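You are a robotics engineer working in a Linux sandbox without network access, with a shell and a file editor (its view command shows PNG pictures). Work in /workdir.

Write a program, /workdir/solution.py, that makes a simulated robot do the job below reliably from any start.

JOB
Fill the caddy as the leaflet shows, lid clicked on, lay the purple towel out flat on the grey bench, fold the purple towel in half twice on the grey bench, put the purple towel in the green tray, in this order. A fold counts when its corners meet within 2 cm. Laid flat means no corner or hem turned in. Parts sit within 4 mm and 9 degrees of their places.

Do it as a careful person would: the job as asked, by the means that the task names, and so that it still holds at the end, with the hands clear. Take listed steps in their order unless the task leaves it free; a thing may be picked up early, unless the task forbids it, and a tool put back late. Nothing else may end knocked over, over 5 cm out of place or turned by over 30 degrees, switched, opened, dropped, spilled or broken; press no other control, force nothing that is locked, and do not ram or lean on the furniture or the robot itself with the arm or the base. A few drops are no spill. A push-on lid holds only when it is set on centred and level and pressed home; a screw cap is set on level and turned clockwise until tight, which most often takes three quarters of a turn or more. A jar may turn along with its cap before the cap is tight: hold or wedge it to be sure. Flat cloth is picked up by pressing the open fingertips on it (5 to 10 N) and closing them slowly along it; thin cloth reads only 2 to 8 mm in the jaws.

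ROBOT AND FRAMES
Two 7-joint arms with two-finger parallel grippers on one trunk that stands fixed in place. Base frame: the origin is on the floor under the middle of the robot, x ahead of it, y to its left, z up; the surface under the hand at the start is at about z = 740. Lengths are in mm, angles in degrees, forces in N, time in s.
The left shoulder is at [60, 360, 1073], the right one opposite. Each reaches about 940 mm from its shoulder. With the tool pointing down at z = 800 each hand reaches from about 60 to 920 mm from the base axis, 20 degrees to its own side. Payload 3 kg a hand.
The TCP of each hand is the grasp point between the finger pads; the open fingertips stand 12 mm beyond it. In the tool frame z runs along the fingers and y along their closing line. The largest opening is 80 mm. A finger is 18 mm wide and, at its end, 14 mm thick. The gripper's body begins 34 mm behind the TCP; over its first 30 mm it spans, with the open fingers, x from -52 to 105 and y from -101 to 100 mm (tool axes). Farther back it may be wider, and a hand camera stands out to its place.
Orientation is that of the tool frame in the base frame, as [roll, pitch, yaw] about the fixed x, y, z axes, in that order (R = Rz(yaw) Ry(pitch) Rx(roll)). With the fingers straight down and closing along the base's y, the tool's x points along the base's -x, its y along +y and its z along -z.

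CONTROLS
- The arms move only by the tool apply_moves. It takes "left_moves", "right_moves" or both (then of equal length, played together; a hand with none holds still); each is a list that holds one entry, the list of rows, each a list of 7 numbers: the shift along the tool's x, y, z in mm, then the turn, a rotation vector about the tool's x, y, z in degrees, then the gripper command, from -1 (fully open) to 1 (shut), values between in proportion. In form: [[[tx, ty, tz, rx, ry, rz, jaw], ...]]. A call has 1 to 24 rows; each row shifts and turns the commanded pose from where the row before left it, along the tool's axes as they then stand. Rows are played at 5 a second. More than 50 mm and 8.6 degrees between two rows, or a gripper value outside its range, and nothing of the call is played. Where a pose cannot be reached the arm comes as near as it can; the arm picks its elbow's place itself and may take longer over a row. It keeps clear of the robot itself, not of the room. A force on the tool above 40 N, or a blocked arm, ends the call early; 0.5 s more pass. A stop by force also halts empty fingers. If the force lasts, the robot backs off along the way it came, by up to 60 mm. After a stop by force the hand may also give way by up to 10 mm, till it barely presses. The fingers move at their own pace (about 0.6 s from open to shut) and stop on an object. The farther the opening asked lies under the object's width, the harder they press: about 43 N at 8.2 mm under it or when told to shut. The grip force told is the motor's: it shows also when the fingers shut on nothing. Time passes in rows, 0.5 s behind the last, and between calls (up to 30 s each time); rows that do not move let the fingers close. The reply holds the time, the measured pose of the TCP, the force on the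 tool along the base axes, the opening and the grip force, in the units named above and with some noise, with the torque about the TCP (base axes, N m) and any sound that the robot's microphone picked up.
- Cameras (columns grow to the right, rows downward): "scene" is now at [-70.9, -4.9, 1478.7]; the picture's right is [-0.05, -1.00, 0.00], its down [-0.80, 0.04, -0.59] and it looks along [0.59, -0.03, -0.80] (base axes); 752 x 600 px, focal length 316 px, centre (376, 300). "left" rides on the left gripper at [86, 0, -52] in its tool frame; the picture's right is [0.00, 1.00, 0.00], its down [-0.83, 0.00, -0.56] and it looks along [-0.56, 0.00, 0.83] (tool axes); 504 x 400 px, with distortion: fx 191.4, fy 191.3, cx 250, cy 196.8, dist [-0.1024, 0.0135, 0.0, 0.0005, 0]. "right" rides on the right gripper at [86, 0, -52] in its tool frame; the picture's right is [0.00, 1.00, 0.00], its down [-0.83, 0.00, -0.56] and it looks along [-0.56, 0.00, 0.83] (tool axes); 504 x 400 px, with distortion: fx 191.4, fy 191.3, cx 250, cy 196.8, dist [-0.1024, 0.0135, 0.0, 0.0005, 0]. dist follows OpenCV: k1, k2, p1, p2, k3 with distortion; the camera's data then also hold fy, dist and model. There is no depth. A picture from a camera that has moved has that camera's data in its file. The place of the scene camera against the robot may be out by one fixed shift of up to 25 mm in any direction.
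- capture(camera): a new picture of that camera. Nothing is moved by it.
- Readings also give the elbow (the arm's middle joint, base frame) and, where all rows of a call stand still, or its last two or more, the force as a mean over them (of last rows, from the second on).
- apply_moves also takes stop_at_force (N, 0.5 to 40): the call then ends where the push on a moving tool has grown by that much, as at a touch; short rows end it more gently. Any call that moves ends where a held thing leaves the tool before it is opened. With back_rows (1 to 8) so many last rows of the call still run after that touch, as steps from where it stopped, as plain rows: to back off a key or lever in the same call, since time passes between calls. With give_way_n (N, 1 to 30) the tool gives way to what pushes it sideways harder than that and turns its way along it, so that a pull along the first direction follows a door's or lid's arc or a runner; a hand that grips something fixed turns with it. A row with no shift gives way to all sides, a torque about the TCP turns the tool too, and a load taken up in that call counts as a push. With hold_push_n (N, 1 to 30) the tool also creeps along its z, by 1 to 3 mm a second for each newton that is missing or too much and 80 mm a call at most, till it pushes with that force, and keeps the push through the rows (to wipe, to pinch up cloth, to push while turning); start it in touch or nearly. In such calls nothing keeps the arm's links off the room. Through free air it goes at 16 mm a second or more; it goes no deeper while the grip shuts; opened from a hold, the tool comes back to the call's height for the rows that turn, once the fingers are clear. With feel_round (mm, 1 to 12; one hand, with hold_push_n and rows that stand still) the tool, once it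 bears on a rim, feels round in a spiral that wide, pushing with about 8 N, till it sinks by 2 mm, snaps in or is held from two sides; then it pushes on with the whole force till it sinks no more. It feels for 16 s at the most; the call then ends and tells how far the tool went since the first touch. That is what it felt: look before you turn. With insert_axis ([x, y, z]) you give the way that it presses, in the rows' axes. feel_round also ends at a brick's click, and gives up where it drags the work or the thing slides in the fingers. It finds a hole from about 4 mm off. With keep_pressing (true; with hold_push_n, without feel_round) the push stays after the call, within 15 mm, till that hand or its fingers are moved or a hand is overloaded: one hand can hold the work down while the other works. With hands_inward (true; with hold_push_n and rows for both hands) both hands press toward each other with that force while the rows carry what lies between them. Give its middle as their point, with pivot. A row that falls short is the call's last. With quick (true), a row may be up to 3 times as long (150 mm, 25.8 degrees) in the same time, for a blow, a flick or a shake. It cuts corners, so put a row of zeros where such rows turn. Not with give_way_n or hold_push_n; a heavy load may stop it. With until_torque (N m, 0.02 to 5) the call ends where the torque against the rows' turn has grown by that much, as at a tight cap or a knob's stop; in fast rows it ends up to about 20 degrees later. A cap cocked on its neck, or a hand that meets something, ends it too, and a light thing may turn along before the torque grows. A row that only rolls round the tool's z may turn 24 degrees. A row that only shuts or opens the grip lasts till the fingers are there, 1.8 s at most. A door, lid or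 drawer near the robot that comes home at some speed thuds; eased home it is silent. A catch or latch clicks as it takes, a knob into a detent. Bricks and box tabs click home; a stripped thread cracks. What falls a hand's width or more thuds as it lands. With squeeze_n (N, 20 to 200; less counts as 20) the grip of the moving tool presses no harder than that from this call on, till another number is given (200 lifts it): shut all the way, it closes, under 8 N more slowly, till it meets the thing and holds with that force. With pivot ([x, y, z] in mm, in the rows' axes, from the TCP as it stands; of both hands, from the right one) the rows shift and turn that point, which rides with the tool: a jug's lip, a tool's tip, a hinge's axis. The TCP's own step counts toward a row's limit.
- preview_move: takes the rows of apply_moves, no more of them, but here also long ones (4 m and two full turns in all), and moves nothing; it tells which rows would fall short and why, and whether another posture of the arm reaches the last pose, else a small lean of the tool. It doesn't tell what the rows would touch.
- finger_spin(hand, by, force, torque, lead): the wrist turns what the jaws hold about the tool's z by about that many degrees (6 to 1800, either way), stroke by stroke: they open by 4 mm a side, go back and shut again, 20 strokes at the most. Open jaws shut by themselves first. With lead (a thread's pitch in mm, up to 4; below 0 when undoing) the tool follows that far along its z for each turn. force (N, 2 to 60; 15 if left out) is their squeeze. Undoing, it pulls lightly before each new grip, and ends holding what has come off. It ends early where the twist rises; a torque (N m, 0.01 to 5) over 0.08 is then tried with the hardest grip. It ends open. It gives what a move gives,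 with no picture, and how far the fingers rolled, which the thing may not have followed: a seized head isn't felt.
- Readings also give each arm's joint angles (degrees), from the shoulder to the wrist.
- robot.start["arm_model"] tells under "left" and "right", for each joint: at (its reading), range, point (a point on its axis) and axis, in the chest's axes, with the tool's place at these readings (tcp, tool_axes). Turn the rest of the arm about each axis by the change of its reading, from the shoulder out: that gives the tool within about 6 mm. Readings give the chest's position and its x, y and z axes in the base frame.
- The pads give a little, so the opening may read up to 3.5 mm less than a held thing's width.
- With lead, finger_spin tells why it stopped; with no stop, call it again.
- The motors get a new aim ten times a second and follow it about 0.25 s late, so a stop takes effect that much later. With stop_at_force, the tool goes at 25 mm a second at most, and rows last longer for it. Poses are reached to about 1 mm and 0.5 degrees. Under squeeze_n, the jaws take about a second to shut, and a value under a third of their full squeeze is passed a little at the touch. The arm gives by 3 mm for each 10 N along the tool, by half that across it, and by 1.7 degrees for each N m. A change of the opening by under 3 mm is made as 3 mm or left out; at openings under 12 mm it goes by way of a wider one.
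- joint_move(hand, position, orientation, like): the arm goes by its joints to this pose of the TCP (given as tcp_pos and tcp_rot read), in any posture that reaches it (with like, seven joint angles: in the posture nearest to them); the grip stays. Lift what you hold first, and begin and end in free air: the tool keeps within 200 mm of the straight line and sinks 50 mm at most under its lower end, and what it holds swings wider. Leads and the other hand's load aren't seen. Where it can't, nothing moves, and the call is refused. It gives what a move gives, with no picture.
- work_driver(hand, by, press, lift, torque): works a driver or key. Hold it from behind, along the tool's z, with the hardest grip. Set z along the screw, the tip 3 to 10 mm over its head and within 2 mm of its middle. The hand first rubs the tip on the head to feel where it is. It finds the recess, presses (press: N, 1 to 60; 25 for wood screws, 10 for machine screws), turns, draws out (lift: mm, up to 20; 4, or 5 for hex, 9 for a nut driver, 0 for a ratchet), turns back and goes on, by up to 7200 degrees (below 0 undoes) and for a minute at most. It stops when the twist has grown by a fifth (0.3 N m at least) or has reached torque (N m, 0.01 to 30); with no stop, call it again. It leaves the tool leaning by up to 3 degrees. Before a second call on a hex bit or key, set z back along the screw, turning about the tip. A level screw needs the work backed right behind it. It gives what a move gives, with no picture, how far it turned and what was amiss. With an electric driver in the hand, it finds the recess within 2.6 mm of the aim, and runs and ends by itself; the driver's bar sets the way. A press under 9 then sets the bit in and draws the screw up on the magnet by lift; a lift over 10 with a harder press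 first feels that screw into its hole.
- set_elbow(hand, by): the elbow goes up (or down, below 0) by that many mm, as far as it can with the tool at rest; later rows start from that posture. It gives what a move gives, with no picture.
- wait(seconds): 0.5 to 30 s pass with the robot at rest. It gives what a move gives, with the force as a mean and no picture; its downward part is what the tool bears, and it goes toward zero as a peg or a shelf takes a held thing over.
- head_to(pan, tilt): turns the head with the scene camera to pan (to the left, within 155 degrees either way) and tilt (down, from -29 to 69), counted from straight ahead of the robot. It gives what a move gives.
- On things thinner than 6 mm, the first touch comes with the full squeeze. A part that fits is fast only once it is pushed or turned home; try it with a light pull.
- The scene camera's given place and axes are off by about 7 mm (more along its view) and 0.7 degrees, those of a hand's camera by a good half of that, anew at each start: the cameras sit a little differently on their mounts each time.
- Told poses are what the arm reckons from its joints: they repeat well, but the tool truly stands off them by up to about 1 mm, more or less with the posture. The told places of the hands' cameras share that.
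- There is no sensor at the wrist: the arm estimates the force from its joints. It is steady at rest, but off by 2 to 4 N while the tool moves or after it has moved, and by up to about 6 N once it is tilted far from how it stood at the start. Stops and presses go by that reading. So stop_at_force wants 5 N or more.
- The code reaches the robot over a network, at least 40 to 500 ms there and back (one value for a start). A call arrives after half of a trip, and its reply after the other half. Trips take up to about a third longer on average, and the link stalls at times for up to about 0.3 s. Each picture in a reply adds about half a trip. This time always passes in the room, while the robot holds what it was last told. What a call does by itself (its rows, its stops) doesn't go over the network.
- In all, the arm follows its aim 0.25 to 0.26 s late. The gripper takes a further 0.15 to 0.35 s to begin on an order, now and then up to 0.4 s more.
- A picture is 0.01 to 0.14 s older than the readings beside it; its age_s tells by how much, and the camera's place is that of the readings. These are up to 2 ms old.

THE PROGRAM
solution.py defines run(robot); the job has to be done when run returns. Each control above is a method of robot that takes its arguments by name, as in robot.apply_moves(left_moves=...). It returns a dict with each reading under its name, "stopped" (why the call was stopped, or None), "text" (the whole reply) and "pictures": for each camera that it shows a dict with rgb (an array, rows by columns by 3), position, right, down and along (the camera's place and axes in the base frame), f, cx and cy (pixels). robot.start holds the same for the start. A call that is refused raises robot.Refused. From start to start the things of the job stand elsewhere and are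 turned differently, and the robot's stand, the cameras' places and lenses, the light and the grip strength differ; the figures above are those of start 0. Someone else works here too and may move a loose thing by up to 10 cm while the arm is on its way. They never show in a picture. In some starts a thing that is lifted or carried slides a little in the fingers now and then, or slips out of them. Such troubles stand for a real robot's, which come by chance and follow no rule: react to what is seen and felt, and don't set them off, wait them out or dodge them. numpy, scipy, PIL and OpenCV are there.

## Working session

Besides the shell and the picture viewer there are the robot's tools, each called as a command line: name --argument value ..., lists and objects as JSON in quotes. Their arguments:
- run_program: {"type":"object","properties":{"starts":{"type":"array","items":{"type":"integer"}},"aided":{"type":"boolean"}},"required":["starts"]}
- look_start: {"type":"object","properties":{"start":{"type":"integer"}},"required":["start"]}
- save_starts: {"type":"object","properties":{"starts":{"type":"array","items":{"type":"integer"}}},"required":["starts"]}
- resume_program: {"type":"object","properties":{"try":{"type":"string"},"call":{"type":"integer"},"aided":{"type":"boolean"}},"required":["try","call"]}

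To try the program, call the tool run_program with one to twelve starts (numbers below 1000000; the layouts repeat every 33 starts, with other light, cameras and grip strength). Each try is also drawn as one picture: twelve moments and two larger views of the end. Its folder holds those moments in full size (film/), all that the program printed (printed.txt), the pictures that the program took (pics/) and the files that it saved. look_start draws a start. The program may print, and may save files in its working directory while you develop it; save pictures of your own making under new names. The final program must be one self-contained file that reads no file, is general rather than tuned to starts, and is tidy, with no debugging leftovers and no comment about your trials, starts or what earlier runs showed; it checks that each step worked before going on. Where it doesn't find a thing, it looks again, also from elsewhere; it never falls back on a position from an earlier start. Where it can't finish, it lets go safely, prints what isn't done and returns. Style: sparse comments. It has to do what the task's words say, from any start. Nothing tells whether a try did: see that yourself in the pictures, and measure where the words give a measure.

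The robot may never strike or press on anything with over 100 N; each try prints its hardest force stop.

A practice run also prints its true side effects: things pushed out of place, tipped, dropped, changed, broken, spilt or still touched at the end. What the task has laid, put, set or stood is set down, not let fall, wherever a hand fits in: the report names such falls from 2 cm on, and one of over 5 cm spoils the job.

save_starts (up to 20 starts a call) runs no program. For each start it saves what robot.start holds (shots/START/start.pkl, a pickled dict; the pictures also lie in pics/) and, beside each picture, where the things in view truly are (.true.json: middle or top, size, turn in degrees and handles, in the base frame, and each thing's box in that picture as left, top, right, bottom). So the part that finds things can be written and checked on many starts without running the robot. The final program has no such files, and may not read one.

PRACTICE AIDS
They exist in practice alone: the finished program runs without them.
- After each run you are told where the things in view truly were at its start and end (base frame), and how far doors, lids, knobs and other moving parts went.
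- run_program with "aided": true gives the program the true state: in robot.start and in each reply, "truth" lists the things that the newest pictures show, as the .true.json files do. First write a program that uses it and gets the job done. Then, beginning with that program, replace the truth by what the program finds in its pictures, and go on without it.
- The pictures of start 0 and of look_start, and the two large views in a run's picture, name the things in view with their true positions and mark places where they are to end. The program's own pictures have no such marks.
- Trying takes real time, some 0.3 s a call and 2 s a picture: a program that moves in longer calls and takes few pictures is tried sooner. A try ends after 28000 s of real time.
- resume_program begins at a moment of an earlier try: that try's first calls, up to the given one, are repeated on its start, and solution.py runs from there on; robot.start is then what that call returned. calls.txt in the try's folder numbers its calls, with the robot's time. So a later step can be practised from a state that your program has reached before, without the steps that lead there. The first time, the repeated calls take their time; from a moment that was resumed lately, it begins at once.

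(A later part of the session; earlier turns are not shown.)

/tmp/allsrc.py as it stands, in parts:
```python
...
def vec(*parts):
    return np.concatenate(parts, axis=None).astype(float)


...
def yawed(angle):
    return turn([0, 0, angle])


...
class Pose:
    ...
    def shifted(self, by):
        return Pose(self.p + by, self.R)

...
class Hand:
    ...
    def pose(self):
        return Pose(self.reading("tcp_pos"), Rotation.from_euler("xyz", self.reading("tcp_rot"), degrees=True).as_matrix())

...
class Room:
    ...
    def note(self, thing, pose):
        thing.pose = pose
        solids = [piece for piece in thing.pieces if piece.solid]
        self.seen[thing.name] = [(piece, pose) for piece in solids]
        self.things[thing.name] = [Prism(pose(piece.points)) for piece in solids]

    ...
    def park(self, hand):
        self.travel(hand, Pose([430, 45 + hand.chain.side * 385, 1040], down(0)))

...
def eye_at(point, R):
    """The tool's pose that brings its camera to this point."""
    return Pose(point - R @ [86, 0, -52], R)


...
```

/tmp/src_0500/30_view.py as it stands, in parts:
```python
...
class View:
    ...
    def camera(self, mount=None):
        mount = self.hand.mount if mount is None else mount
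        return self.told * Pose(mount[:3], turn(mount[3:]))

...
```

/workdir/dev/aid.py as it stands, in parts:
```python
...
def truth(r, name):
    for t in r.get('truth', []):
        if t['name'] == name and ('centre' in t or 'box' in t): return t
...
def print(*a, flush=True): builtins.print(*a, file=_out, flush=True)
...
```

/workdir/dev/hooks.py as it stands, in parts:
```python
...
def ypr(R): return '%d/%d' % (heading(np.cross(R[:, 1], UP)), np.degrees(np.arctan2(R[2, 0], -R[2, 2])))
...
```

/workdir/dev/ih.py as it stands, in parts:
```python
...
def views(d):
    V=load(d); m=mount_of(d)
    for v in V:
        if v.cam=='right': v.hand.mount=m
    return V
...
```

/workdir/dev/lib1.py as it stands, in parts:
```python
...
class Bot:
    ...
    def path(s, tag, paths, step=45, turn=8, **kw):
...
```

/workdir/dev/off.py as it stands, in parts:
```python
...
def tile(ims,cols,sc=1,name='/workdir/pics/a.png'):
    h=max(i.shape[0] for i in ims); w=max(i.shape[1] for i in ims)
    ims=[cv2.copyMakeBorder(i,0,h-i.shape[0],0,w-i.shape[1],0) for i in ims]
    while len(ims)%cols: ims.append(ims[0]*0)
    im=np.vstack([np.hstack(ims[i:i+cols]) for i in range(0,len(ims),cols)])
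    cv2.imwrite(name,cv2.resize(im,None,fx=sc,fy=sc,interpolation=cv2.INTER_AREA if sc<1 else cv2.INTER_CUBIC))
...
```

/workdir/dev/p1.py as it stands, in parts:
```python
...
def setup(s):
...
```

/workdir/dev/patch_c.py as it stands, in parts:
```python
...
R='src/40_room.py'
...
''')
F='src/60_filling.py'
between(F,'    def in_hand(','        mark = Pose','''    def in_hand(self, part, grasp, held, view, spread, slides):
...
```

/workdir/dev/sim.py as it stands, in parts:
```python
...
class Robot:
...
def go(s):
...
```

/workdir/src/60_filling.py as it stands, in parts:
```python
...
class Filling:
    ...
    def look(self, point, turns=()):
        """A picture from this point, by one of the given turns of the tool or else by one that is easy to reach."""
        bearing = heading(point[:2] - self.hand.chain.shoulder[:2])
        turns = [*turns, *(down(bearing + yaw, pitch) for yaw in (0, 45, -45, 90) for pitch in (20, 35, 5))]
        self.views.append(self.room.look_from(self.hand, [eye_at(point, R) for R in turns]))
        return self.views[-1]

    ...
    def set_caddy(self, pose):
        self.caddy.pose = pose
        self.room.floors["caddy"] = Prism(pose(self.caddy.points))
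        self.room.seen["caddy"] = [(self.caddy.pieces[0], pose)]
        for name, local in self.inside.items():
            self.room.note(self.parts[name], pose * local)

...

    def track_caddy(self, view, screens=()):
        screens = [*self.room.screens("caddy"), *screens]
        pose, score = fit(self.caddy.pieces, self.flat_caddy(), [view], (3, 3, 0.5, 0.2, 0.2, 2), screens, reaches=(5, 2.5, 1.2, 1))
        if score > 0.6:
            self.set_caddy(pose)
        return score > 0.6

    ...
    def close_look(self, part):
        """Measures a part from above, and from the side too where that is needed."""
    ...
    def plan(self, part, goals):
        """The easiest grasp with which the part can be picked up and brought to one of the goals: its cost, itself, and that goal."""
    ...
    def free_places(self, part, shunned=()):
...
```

```bash
cd /workdir; sed -n 351,445p runs/092_start427/out.txt | grep -v live | cut -c1-190 | head -60
```

```text
>> CLOSE block True 0.89 err [ 0.1  0.8 -0.2] tilt 0.0/90 yaw 0.2 true miss [-279.  -56.  -24.]
>> PLAN block 44 ('166/-30', '0/-30', 70, array([ 0. ,  0. , 30.4]))
>> PLAN block 39 ('166/-30', '105/-29', 70, array([ 0. ,  0. , 30.4]))
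#184 block pick_up apply  t=310.3  | r p[332.6, -367.6, 799.3] f[-1, 0, 0] gap 80.0 gf 0 q[-24, 1, 21, 170, -3, 20, 1] e-366 real 645
#185 block pick_up apply  t=315.9  | r p[259.5, -367.4, 792.8] f[0, -1, 0] gap 80.0 gf 0 q[-12, 2, 8, 170, 7, 37, -178] e-369 real 653
   measure 2 0.80 [-0.  -0.2  0.4] tilt 0.1
   measure 1 0.67 [-0.6 -0.6  0.3] tilt 0.0
#187 block pick_up apply {'stop_at_force': 8} t=318.5  | r p[259.5, -367.3, 769.4] f[0, 1, 0] gap 80.0 gf 0 q[-12, 9, 8, 169, 6, 32, -177] e-377 real 657
#188 block pick_up apply  t=320.8  | r p[260.0, -367.5, 770.0] f[0, 1, 1] gap 54.6 gf 10 q[-12, 8, 8, 169, 6, 32, -177] e-377 real 661
#189 block pick_up apply  t=322.1  | r p[259.1, -367.5, 791.5] f[0, -1, -1] gap 54.6 gf 10 q[-13, 2, 8, 171, 7, 37, -178] e-369 real 664
#190 block carry apply  t=326.2  | r p[399.6, -372.8, 917.0] f[0, 0, -1] gap 54.6 gf 10 q[-16, -3, 11, 146, 6, 67, -174] e-360 real 673
#191 block carry joint  t=328.8  | r p[491.1, -276.2, 862.5] f[1, -1, -1] gap 54.6 gf 10 q[35, 8, -28, 146, 49, 37, -120] e-325 real 679
#192 block carry joint  t=331.7  | r p[537.6, -311.4, 916.8] f[1, -2, -1] gap 54.6 gf 10 q[90, 17, -70, 146, 93, 4, -68] e-242 real 686
#193 block carry apply  t=333.4  | r p[537.9, -311.3, 811.0] f[1, -2, 0] gap 54.6 gf 10 q[79, 43, -58, 140, 126, 22, -87] e-132 real 690
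   caddy True [ 4.1 -2.1 -0.8  0.   0.  -0.6]
>> INHAND block 0.32/0.52 foot [-0.7  1.  -0.3] turn [-0.  -0.1  0.5]
#195 block put_in apply  t=335.4  | r p[540.0, -313.6, 807.7] f[1, -2, -2] gap 54.6 gf 10 q[78, 44, -58, 139, 126, 22, -87] e-129 real 695
#196 block put_in apply {'stop_at_force': 6} t=337.0 STOP | r p[540.6, -313.4, 805.7] f[0, -1, -1] gap 54.6 gf 10 q[78, 44, -57, 139, 127, 22, -87] e-128 real 698
   ! stopped in row 3 (right hand): the force on the tool changed by as much as was asked
#197 block put_in apply  t=338.1  | r p[540.6, -313.6, 808.0] f[-1, -2, -1] gap 54.6 gf 10 q[78, 44, -57, 139, 126, 22, -87] e-130 real 701
#198 block put_in apply  t=339.2  | r p[539.1, -314.1, 807.8] f[0, 0, 0] gap 54.6 gf 10 q[78, 44, -57, 139, 126, 21, -86] e-130 real 703
#199 block put_in apply {'stop_at_force': 6} t=341.1 STOP | r p[539.0, -313.7, 805.2] f[1, -2, 0] gap 54.6 gf 10 q[78, 44, -57, 139, 126, 22, -86] e-129 real 707
   ! stopped in row 5 (right hand): the force on the tool changed by as much as was asked
#200 block put_in apply  t=342.2  | r p[539.0, -314.0, 807.2] f[-1, -1, 0] gap 54.6 gf 10 q[78, 44, -57, 139, 126, 21, -86] e-130 real 709
#201 block put_in apply  t=343.3  | r p[542.7, -314.7, 807.4] f[-1, -1, 0] gap 54.6 gf 10 q[77, 44, -57, 138, 125, 22, -86] e-131 real 712
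#202 block put_in apply  t=344.5  | r p[541.8, -313.3, 808.0] f[-2, -2, 0] gap 54.6 gf 10 q[78, 44, -57, 139, 126, 22, -86] e-130 real 714
#203 block put_in apply  t=345.6  | r p[542.1, -314.3, 808.1] f[0, -2, -2] gap 54.6 gf 10 q[77, 44, -57, 138, 125, 21, -86] e-131 real 716
#204 block put_in apply  t=346.7  | r p[542.7, -314.0, 806.8] f[0, 0, -1] gap 54.6 gf 10 q[77, 44, -57, 138, 126, 22, -86] e-130 real 718
#205 block put_in apply  t=347.9  | r p[541.5, -313.0, 807.9] f[0, 0, 0] gap 54.6 gf 10 q[78, 44, -57, 139, 126, 21, -86] e-130 real 721
#206 block put_in apply {'stop_at_force': 6} t=349.6 STOP | r p[542.4, -314.4, 805.7] f[-2, -2, 0] gap 54.6 gf 10 q[77, 44, -57, 138, 126, 22, -86] e-129 real 725
   ! stopped in row 4 (right hand): the force on the tool changed by as much as was asked
#207 block put_in apply  t=350.7  | r p[542.4, -314.3, 808.0] f[-1, 0, 0] gap 54.6 gf 10 q[77, 44, -57, 138, 125, 22, -86] e-129 real 728
#208 block put_in apply  t=351.8  | r p[541.9, -313.7, 807.7] f[0, -1, -1] gap 54.6 gf 10 q[77, 44, -57, 139, 125, 22, -86] e-131 real 730
#209 block put_in apply {'stop_at_force': 6} t=353.8 STOP | r p[541.2, -313.4, 805.4] f[-1, -2, -1] gap 54.6 gf 10 q[77, 44, -57, 139, 126, 22, -86] e-130 real 734
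   ! stopped in row 5 (right hand): the force on the tool changed by as much as was asked
#210 block put_in apply  t=354.9  | r p[541.0, -313.3, 807.5] f[-1, -3, -1] gap 54.6 gf 11 q[77, 44, -57, 139, 126, 22, -86] e-131 real 737
#211 block put_in apply  t=356.0  | r p[538.1, -313.6, 807.3] f[0, 0, -1] gap 54.6 gf 10 q[78, 44, -58, 139, 126, 22, -87] e-129 real 739
#212 block put_in apply  t=357.1  | r p[538.2, -313.6, 808.2] f[0, -1, 1] gap 54.6 gf 10 q[78, 43, -57, 139, 126, 21, -86] e-130 real 741
#213 block put_in apply  t=358.2  | r p[537.1, -313.5, 807.3] f[1, -1, 0] gap 54.6 gf 10 q[78, 43, -57, 139, 126, 22, -86] e-130 real 743
#214 block put_in apply  t=359.4  | r p[538.2, -314.0, 808.2] f[1, -2, -1] gap 54.6 gf 10 q[78, 44, -57, 139, 126, 22, -86] e-130 real 745
#215 block put_in apply  t=360.5  | r p[538.2, -313.9, 808.2] f[1, -2, -1] gap 54.6 gf 10 q[78, 44, -57, 139, 126, 22, -86] e-130 real 747
#216 block put_in apply {'stop_at_force': 6} t=362.4 STOP | r p[537.8, -313.3, 803.9] f[0, -1, 0] gap 54.6 gf 11 q[78, 44, -57, 139, 127, 22, -87] e-127 real 751
   ! stopped in row 5 (right hand): the force on the tool changed by as much as was asked
#217 block put_in apply  t=363.6  | r p[537.9, -313.5, 807.8] f[-1, -2, 1] gap 54.6 gf 10 q[78, 44, -58, 139, 126, 22, -87] e-130 real 754
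#218 block put_in apply  t=364.7  | r p[540.1, -314.5, 807.7] f[0, 0, -1] gap 54.6 gf 10 q[78, 44, -57, 139, 126, 22, -86] e-130 real 756
#219 block put_in apply {'stop_at_force': 6} t=366.4 STOP | r p[540.3, -314.4, 805.4] f[0, 0, 0] gap 54.6 gf 10 q[78, 44, -57, 139, 126, 22, -86] e-129 real 759
   ! stopped in row 4 (right hand): the force on the tool changed by as much as was asked
#220 block put_in apply  t=367.5  | r p[540.2, -314.5, 807.5] f[0, -2, 0] gap 54.6 gf 10 q[78, 44, -57, 139, 126, 22, -86] e-130 real 763
#221 block put_in apply  t=368.7  | r p[543.1, -313.6, 807.3] f[0, -2, -1] gap 54.6 gf 10 q[77, 44, -57, 138, 125, 22, -86] e-131 real 765
#222 block put_in apply {'stop_at_force': 6} t=370.2 STOP | r p[542.9, -313.3, 805.4] f[0, -1, -1] gap 54.6 gf 11 q[77, 44, -57, 138, 126, 22, -86] e-129 real 768
   ! stopped in row 3 (right hand): the force on the tool changed by as much as was asked
#223 block put_in apply  t=371.4  | r p[542.9, -313.3, 807.5] f[2, -2, 0] gap 54.6 gf 11 q[77, 44, -57, 138, 125, 22, -86] e-131 real 771
>> NOTE lower_in block put_in False tries 7 [-2.4  0.4 15.8]
#224 block carry apply  t=373.1  | r p[542.7, -313.3, 861.3] f[0, -1, -2] gap 54.6 gf 10 q[81, 32, -62, 141, 113, 15, -80] e-173 real 775
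#225 block carry joint  t=374.5  | r p[540.3, -313.5, 861.2] f[0, -2, -1] gap 54.6 gf 10 q[88, 40, -69, 143, 112, 22, -74] e-135 real 778
```

```bash
cd /workdir; grep -n "def tile" -A8 dev/*.py | head -20; ls runs/092_start427/pics | tr '\n' ' ' | sed 's/_right//g' | cut -c1-1500
```

```text
dev/off.py:19:def tile(ims,cols,sc=1,name='/workdir/pics/a.png'):
dev/off.py-20-    h=max(i.shape[0] for i in ims); w=max(i.shape[1] for i in ims)
dev/off.py-21-    ims=[cv2.copyMakeBorder(i,0,h-i.shape[0],0,w-i.shape[1],0) for i in ims]
dev/off.py-22-    while len(ims)%cols: ims.append(ims[0]*0)
dev/off.py-23-    im=np.vstack([np.hstack(ims[i:i+cols]) for i in range(0,len(ims),cols)])
dev/off.py-24-    cv2.imwrite(name,cv2.resize(im,None,fx=sc,fy=sc,interpolation=cv2.INTER_AREA if sc<1 else cv2.INTER_CUBIC))
dev/off.py-25-np.set_printoptions(precision=1,suppress=True,linewidth=200)
000_left.json 000_left.png 000.json 000.png 000_scene.json 000_scene.png 005.json 005.png 007.json 007.png 010.json 010.png 012.json 012.png 015.json 015.png 017.json 017.png 020.json 020.png 022.json 022.png 025.json 025.png 027.json 027.png 030.json 030.png 033.json 033.png 041.json 041.png 065.json 065.png 068.json 068.png 070.json 070.png 073.json 073.png 076.json 076.png 085.json 085.png 097.json 097.png 100.json 100.png 102.json 102.png 104.json 104.png 107.json 107.png 109.json 109.png 113.json 113.png 120.json 120.png 122.json 122.png 132.json 132.png 134.json 134.png 136.json 136.png 139.json 139.png 141.json 141.png 145.json 145.png 151.json 151.png 158.json 158.png 168.json 168.png 170.json 170.png 172.json 172.png 174.json 174.png 178.json 178.png 191.json 191.png 193.json 193.png 195.json 195.png 199.json 199.png 204.json 204.png 206.json 206.png 213.json 213.png 215.json 215.png 217.json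 217.png 221.json 221.png 230.json 230.png 265.json 265.png 320.json 320.png 396.json 396.png 399.json 399.png 414.json 414.png 417.json 417.png 428.json 428.png 435.json 435.png 437.json 437.png 439.json 439.png 442.json 442.png 445.json 445.png 450.json 450.png 458.json 458.png 460.json 460.png 463.json 463.png 465.json 465.png 467.json 467.png 470.json 470.png 475.json 475.png 477.json 477.png 484.json 484.png 487.json 487.png 489.json 489.png 491.json 491.png 493.json 493.png 495.json 495.png 497.json 497.png 500.json 500.png 507.json 507.png 527.json 527.png 529.json 529.png
```

```bash
cd /workdir; for f in runs/0[5-9]*_start*/out.txt; do if grep -q -E "^>> PLAN block [0-9]+ \('[-0-9/]+', '[-0-9/]+', 70" $f; then echo $f; grep -E "^>> (PLAN block|.*lower_in block)" $f | cut -c1-90 | grep -v "inf None" | sed 's/array.*//' | tr '\n' ';' | cut -c1-520; echo; fi; done | tail -40
```

```text
runs/050_start24/out.txt
>> PLAN block 69 ('99/42', '179/41', 70, ;>> PLAN block 49 ('99/42', '59/42', 70, ;>> PLAN block 73 ('99/42', '179/41', 70, ;>> PLAN block 43 ('-80/-15', '-105/-14', 70, ;>> PLAN block 72 ('99/42', '179/42', 70, ;>> PLAN block 43 ('-80/-15', '-105/-14', 70, ;>> PLAN block 42 ('-80/-14', '0/-15', 70, ;>> PLAN block 49 ('-80/-14', '-135/-14', 70, ;

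runs/050_start5/out.txt
>> PLAN block 67 ('-91/-30', '0/-29', 70, ;>> PLAN block 41 ('88/52', '75/52', 70, ;>> PLAN block 7 ('-15/0', '89/0', 24, ;>> PLAN block 6 ('90/9', '89/0', 24, ;>> PLAN block 6 ('91/10', '89/0', 24, ;>> PLAN block 6 ('91/10', '89/0', 24, ;>> PLAN block 9 ('92/21', '90/12', 24, ;>> NOTE lower_in block put_in True calls 15 [-0.4 -1.8  3.9];>> PLAN block 6 ('91/10', '90/0', 24, ;>> PLAN block 6 ('91/9', '89/0', 24, ;>> NOTE lower_in block put_in True calls 10 [-0.3  0.9  1.7];>> PLAN block 6 ('90/9', '90/0', 24, ;

runs/054_start24/out.txt
>> PLAN block 69 ('99/42', '179/41', 70, ;>> PLAN block 50 ('99/42', '59/42', 70, ;>> PLAN block 29 ('60/32', '0/32', 70, ;>> LOW lower_in block put_in True tries 1 [ 0.3 -0.1  0.5];

runs/054_start5/out.txt
>> PLAN block 95 ('-91/-30', '0/-30', 70, ;>> PLAN block 88 ('-91/-30', '-90/-29', 70, ;>> PLAN block 50 ('-91/-30', '0/-30', 70, ;>> PLAN block 55 ('-91/-30', '120/-29', 70, ;>> LOW lower_in block put_in True tries 1 [-0.4  0.2  0.3];

runs/088_start13/out.txt
>> PLAN block 49 ('101/12', '0/12', 70, ;>> PLAN block 49 ('101/12', '14/12', 70, ;>> LOW lower_in block put_in True tries 1 [-0.8  0.  -0.7];

runs/088_start2/out.txt
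>> PLAN block 40 ('163/21', '90/22', 24, ;>> PLAN block 40 ('163/21', '90/22', 24, ;>> PLAN block 29 ('73/52', '45/52', 70, ;>> PLAN block 48 ('-105/-15', '0/-14', 70, ;>> PLAN block 29 ('-15/-29', '-90/-29', 24, ;>> PLAN block 90 ('74/42', '179/41', 70, ;>> PLAN block 7 ('-15/11', '0/12', 24, ;>> PLAN block 106 ('-90/41', '179/41', 70, ;>> PLAN block 0 ('0/0', '0/0', 24, ;>> PLAN block 96 ('-89/42', '179/41', 70, ;>> PLAN block 0 ('0/0', '0/0', 24, ;>> LOW lower_in block put_in True tries 1 [-0.6 -0.3 -0.1];

runs/088_start31/out.txt
>> PLAN block 107 ('76/42', '-89/41', 24, ;>> PLAN block 64 ('76/42', '-75/42', 24, ;>> PLAN block 32 ('166/-29', '0/-30', 70, ;>> NOTE lower_in block put_in False tries 7 [ 0.9 -0.7 15.8];>> LOW lower_in block put_in True tries 1 [ 0.1 -0.4  1.8];

runs/089_start335/out.txt
>> PLAN block 95 ('-91/-29', '0/-30', 70, ;>> PLAN block 88 ('-91/-29', '-90/-29', 70, ;>> PLAN block 50 ('-91/-29', '0/-30', 70, ;>> PLAN block 55 ('-91/-29', '120/-29', 70, ;>> NOTE lower_in block put_in True tries 4 [ 2.3 -0.1  0.6];

runs/092_start409/out.txt
>> PLAN block 53 ('101/12', '0/11', 70, ;>> PLAN block 53 ('101/12', '0/12', 70, ;>> LOW lower_in block put_in True tries 1 [-0.1 -0.3 -1. ];

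runs/092_start427/out.txt
>> PLAN block 63 ('76/42', '0/42', 24, ;>> PLAN block 44 ('166/-30', '0/-30', 70, ;>> PLAN block 39 ('166/-30', '105/-29', 70, ;>> NOTE lower_in block put_in False tries 7 [-2.4  0.4 15.8];>> NOTE lower_in block put_in False tries 12 [ 1.  -0.9 15.9];>> NOTE lower_in block put_in False tries 18 [-3.4 -1.3 16.2];>> PLAN block 35 ('166/-30', '0/-30', 70, ;>> PLAN block 40 ('-13/32', '-75/31', 70, ;>> PLAN block 7 ('15/0', '90/0', 24, ;>> LOW lower_in block put_in True tries 1 [ 0.1 -0.1  0.7];
```

```bash
cd /workdir; grep -n -E "caddy (True|False)|MOUNT|INHAND|lower_in" runs/092_start427/out.txt | cut -c1-130 | sed -n 12,45p; cd dev; python3 - <<'E'
from ih import *
d='/workdir/runs/092_start427'
V=[v for v in views(d) if v.tag=='block put_in'][:3]
for v in V: print(v.truth.get('wooden caddy',{}).get('centre'))
tile([bgr(v) for v in V[:2]],2,1.5)
E
```

```text
142:   caddy True [-0.6  0.1 -0.   0.1  0.3  0.2]
145:   caddy True [ 0.6  0.2  0.1 -0.1 -0.2 -0.1]
149:   caddy True [-0.7  0.1  0.1  0.1  0.3  0.1]
157:   caddy True [-0.1 -0.1 -0.   0.   0.  -0.1]
178:>> INHAND pen 0.67/0.69 foot [-0.   0.1 -0. ] turn [-0.2  0.  -0. ]
181:   caddy True [ 0.1 -0.  -0.1 -0.1 -0.1  0.1]
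182:>> INHAND pen 0.49/0.54 foot [-0. -0. -0.] turn [ 0. -0.  0.]
192:>> LOW lower_in pen put_in True tries 1 [0.  0.6 0.1]
199:   caddy True [ 0.1  0.  -0.2 -0.  -0.1  0. ]
202:   caddy True [ 0.   0.2  0.2  0.1  0.1 -0.1]
211:   caddy True [-0.  -0.   0.1  0.  -0.  -0. ]
232:>> INHAND stick 0.83/0.83 foot [-0.   0.3 -0. ] turn [-0.2  0.   0. ]
243:   caddy True [ 0.  -0.2  0.2 -0.1 -0.2  0. ]
244:>> INHAND stick 0.73/0.79 foot [-0.   0.1  0. ] turn [-0. -0.  0.]
252:>> LOW lower_in stick put_in True tries 1 [-0.2 -0.2  0. ]
261:   caddy True [ 0.   0.4 -0.4 -0.   0.1  0.2]
264:   caddy True [-0.3  0.   0.2  0.1  0.  -0. ]
309:   caddy True [ 0.1 -0.2  0.1 -0.  -0.   0. ]
328:>> INHAND file 0.83/0.88 foot [-0.9  0.9 -0.2] turn [-0.2 -0.6 -0. ]
331:   caddy True [ 0.1  0.2 -0.2  0.  -0.  -0. ]
332:>> INHAND file 0.59/0.75 foot [-0.  0.  0.] turn [-0. -0. -0.]
337:>> LOW lower_in file put_in True tries 1 [-0.7  0.2  0.1]
344:   caddy True [-0.1 -0.1 -0.3 -0.1 -0.   0. ]
347:   caddy True [-0.2 -0.1  0.2  0.1  0.  -0. ]
374:   caddy True [ 4.1 -2.1 -0.8  0.   0.  -0.6]
375:>> INHAND block 0.32/0.52 foot [-0.7  1.  -0.3] turn [-0.  -0.1  0.5]
441:>> NOTE lower_in block put_in False tries 7 [-2.4  0.4 15.8]
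448:   caddy True [ 0.4 -0.3 -0.3  0.2 -0.2  0.7]
449:>> INHAND block 0.43/0.45 foot [-0.  0. -0.] turn [-0. -0.  0.]
558:>> NOTE lower_in block put_in False tries 12 [ 1.  -0.9 15.9]
565:   caddy True [-0.   0.2 -0.1  0.   0.   0.4]
566:>> INHAND block 0.25/0.39 foot [-0.8  0.3  0.3] turn [ 0.  -1.3 -0.2]
711:>> NOTE lower_in block put_in False tries 18 [-3.4 -1.3 16.2]
791:   caddy True [-4.8  3.3  1.4  0.   0.2  0.3]
[558.0, -252.0, 762.0]
[558.0, -252.0, 762.0]
[558.0, -252.0, 762.0]
```

View /workdir/pics/a.png

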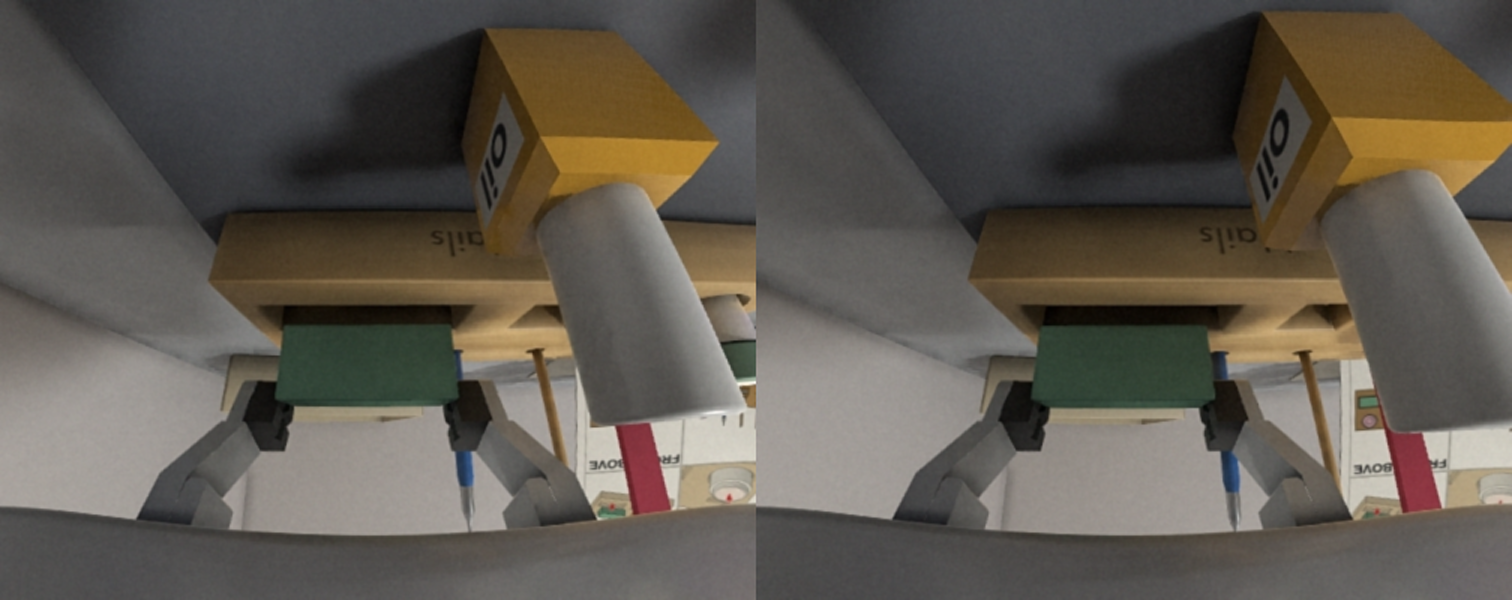

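```bash
cd /workdir; grep -n "def camera" -A6 src/30_view.py; python3 - <<'E'
import sys; sys.path.insert(0,'dev')
p='src/60_filling.py'; s=open(p).read()
a='''        """A picture from this point, by one of the given turns of the tool or else by one that is easy to reach."""'''
b='''        """A picture from this point or, failing that, from farther off the wall, by one of the given turns of the tool or an easier one."""'''
assert a in s; s=s.replace(a,b)
a='''[eye_at(point, R) for R in turns]))'''
b='''[eye_at(point + vec(0, off, off / 3), R) for off in (0, 40, 80) for R in turns]))'''
assert a in s; s=s.replace(a,b)
a='''    def track_caddy(self, view, screens=()):
        screens'''
b='''    def track_caddy(self, view, screens=()):
        """Tells whether the caddy is about where it was, and corrects its pose unless the view is a grazing one."""
        screens'''
assert a in s; s=s.replace(a,b)
a='''        if score > 0.6:
            self.set_caddy(pose)
        return score > 0.6'''
b='''        if score > 0.6 and view.camera().R[2, 2] < -0.7:
            self.set_caddy(pose)
        return score > 0.6'''
assert a in s; s=s.replace(a,b)
open(p,'w').write(s)
E
cat > /tmp/t5.py <<'E'
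import sys; sys.path.insert(0,'/workdir/dev')
import os; os.chdir('/workdir/dev')
from sim import *
for s in (5,24,13):
  for dy in (0,3,6,10):
    F=p1.setup(s); R=Robot(s); F.hand.rig.robot=R
    Hand.look=lambda self:types.SimpleNamespace(tool=self.pose)
    F.measure=lambda p,v:(p.pose,.8); F.track_caddy=lambda *a:True
    F.room.park(F.hand.rig.left)
    b=F.parts['block']; F.room.note(b,b.pose.shifted([0,-dy,0]))
    try:
        F.close_look(b); r=F.views[-1].tool; c=r([86,0,-52])
        pl=F.plan(b,F.free_places(b))
        print(s,dy,F.room.wall.round(),b.pose.p,c,ypr(r.R),pl[0])
    except Trouble as e: print(s,dy,e)
E
python3 /tmp/t5.py; grep -E "^>> MOUNT" runs/092_start401/out.txt
```

```text
69:    def camera(self, mount=None):
70-        mount = self.hand.mount if mount is None else mount
71-        return self.told * Pose(mount[:3], turn(mount[3:]))
72-
73-    def rays(self, points, mount=None):
74-        local = self.camera(mount).inv()(points)
75-        return np.clip(local[..., :2] / np.maximum(local[..., 2:], 1), -2.5, 2.5)
>> MOUNT [-4.8  0.5 -3.7 -0.4  0.2 -0. ] [ 557.4 -253.4  748.4]Traceback (most recent call last):
  File "/tmp/t5.py", line 14, in <module>
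    print(s,dy,F.room.wall.round(),b.pose.p,c,ypr(r.R),pl[0])
               ^^^^^^^^^^^^^^^^^
AttributeError: 'float' object has no attribute 'round'
```

```bash
cd /workdir; sed -i 's/F.room.wall.round()/round(F.room.wall)/' /tmp/t5.py; python3 /tmp/t5.py; sed -n 1,30p src/30_view.py | head -5; sed -n 45,70p src/30_view.py
```

```text
5 0 -543 [ 436. -507.  740.] [ 436.  -507.   870.8] 68/34 inf
5 3 -543 [ 436. -510.  740.] [ 436.  -470.   892.4] 68/19 inf
5 6 -543 [ 436. -513.  740.] [ 436.  -473.   892.4] 67/19 inf
5 10 -543 [ 436. -517.  740.] [ 436.  -477.   891.4] 67/19 inf
24 0 -543 [ 328. -479.  740.] [ 328.  -479.   906.6] 66/20 58.54613780715812
24 3 -543 [ 328. -482.  740.] [ 328.  -482.   906.6] 65/19 108.86215808916236
24 6 -543 [ 328. -485.  740.] [ 328.  -485.   906.6] 65/20 98.6025190682206
24 10 -543 [ 328. -489.  740.] [ 328.  -489.   906.6] 64/20 65.14508796762289
13 0 -543 [ 327. -433.  740.] [ 327.  -433.   878.3] 0/12 51.228723251548686
13 3 -543 [ 327. -436.  740.] [ 327.  -436.   877.4] 0/12 84.22501693226248
13 6 -543 [ 327. -439.  740.] [ 327.  -439.   892.4] 28/20 inf
13 10 -543 [ 327. -443.  740.] [ 327.  -443.   892.4] 27/20 78.09124873035978


# ---------------------------------------------------------------- pictures

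# Hue and saturation, or a range of saturations.
        hand.casts.append(self.colour_cast(rgb))
        self.rgb = rgb / np.exp(np.median(hand.casts, axis=0)).astype(np.float32)
        self.hue, self.sat, self.val = cv2.split(cv2.cvtColor(cv2.GaussianBlur(self.rgb, (0, 0), 0.7) / 255, cv2.COLOR_RGB2HSV))
        self.maps = {}

    @staticmethod
    def colour_cast(rgb):
        """Takes the commonest near-neutral tint for grey."""
        samples = rgb[:260:4, ::4].reshape(-1, 3) + 1
        tints = np.log(samples) - np.log(samples).mean(1, keepdims=True)
        grey = np.zeros(3)
        for spread in (0.25, 0.12, 0.07):
            weights = np.exp(-((tints - grey) ** 2).sum(1) / spread ** 2) * (samples.mean(1) > 25) + 1e-9
            grey = weights @ tints / weights.sum()
        return grey

    def likeness(self, colour):
        if colour not in self.maps:
            hue, *depths = COLOURS[colour]
            angle, sat = np.radians(self.hue - hue), np.clip(self.sat, depths[0], depths[-1])
            depth, tint = self.sat * np.cos(angle) - sat, self.sat * np.sin(angle)
            self.maps[colour] = 1 / (1 + ((depth / (0.05 + 0.27 * sat)) ** 2 + (tint / (0.045 + 0.12 * sat)) ** 2) ** 2)
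        return self.maps[colour]

    def camera(self, mount=None):
        mount = self.hand.mount if mount is None else mount
```

```bash
cd /workdir; cat > dev/simp.py <<'E'
import sim,p1,sys
from sim import *
_setup=p1.setup
def job(a):
    s,k=a; rng=np.random.default_rng(100*s+k)
    def setup(s):
        F=_setup(s)
        for p in F.parts.values():
            if not p.pin: F.room.note(p,Pose(p.pose.p+vec(rng.uniform(-1.5,1.5,2),0),yawed(rng.uniform(-1,1))@p.pose.R))
        F.room.wall+=rng.uniform(0,3.5)
        return F
    p1.setup=setup
    return sim.go(s)
if __name__=='__main__':
    from multiprocessing import Pool
    for l in Pool(3).imap(job,[(int(a),k) for a in sys.argv[2:] for k in range(int(sys.argv[1]))]): print(l,flush=True)
E
nproc; time python3 dev/simp.py 4 5 13 24 22 31 19 2>&1 | cut -c1-260
```

```text
2
5 j6 ROOM for block | block c55 -91/-29 w70 12s
5 j6 ROOM for block | block c53 -91/-29 w70 12s
5 j6 ROOM for block | block c54 -90/-29 w70 11s
5 j6 ROOM for block | block c55 -90/-29 w70 13s
13 j8 block c52 101/12 w70 | WITHDRAW 14s
13 j8 BAD1 block c51 100/12 w70 | WITHDRAW 15s
13 j8 BAD1 block c52 100/12 w70 | WITHDRAW 16s
13 j8 BAD1 block c52 100/12 w70 | WITHDRAW 16s
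24 j7 block c70 100/52 w70 | WITHDRAW | block c22 -15/12 w24 14s
24 j4 block c69 99/42 w70 | block c22 -15/12 w24 16s
24 j6 block c68 99/42 w70 16s
24 j6 block c70 99/52 w70 15s
22 j10 ROOM for block | ROOM for block | pen c39 0/0 | block c33 -92/42 w24 18s
22 j10 ROOM for block | ROOM for block | pen c39 0/0 | block c32 -91/42 w24 18s
22 j9 ROOM for block | ROOM for block | pen c39 0/0 | block c32 -92/42 w24 17s
22 j11 ROOM for block | ROOM for block | pen c39 0/0 | block c33 -92/42 w24 18s
31 j12 ROOM for block | ROOM for block | ROOM for block | brush c22 -6/12 | block c69 76/42 w24 25s
31 j18 ROOM for block | ROOM for block | ROOM for block | brush c22 -6/12 | ROOM for block | block c38 166/-29 w70 | WITHDRAW 28s
31 j11 ROOM for block | ROOM for block | ROOM for block | brush c22 -6/12 | block c69 76/42 w24 24s
31 j13 ROOM for block | ROOM for block | ROOM for block | brush c22 -5/12 | ROOM for block | block c38 76/42 w24 23s
19 j4 block c24 101/42 w24 14s
19 j4 block c22 101/42 w24 12s
19 j4 block c22 101/42 w24 11s
19 j4 block c22 101/42 w24 9s
real	2m12.045s
user	4m18.549s
sys	0m0.618s
```

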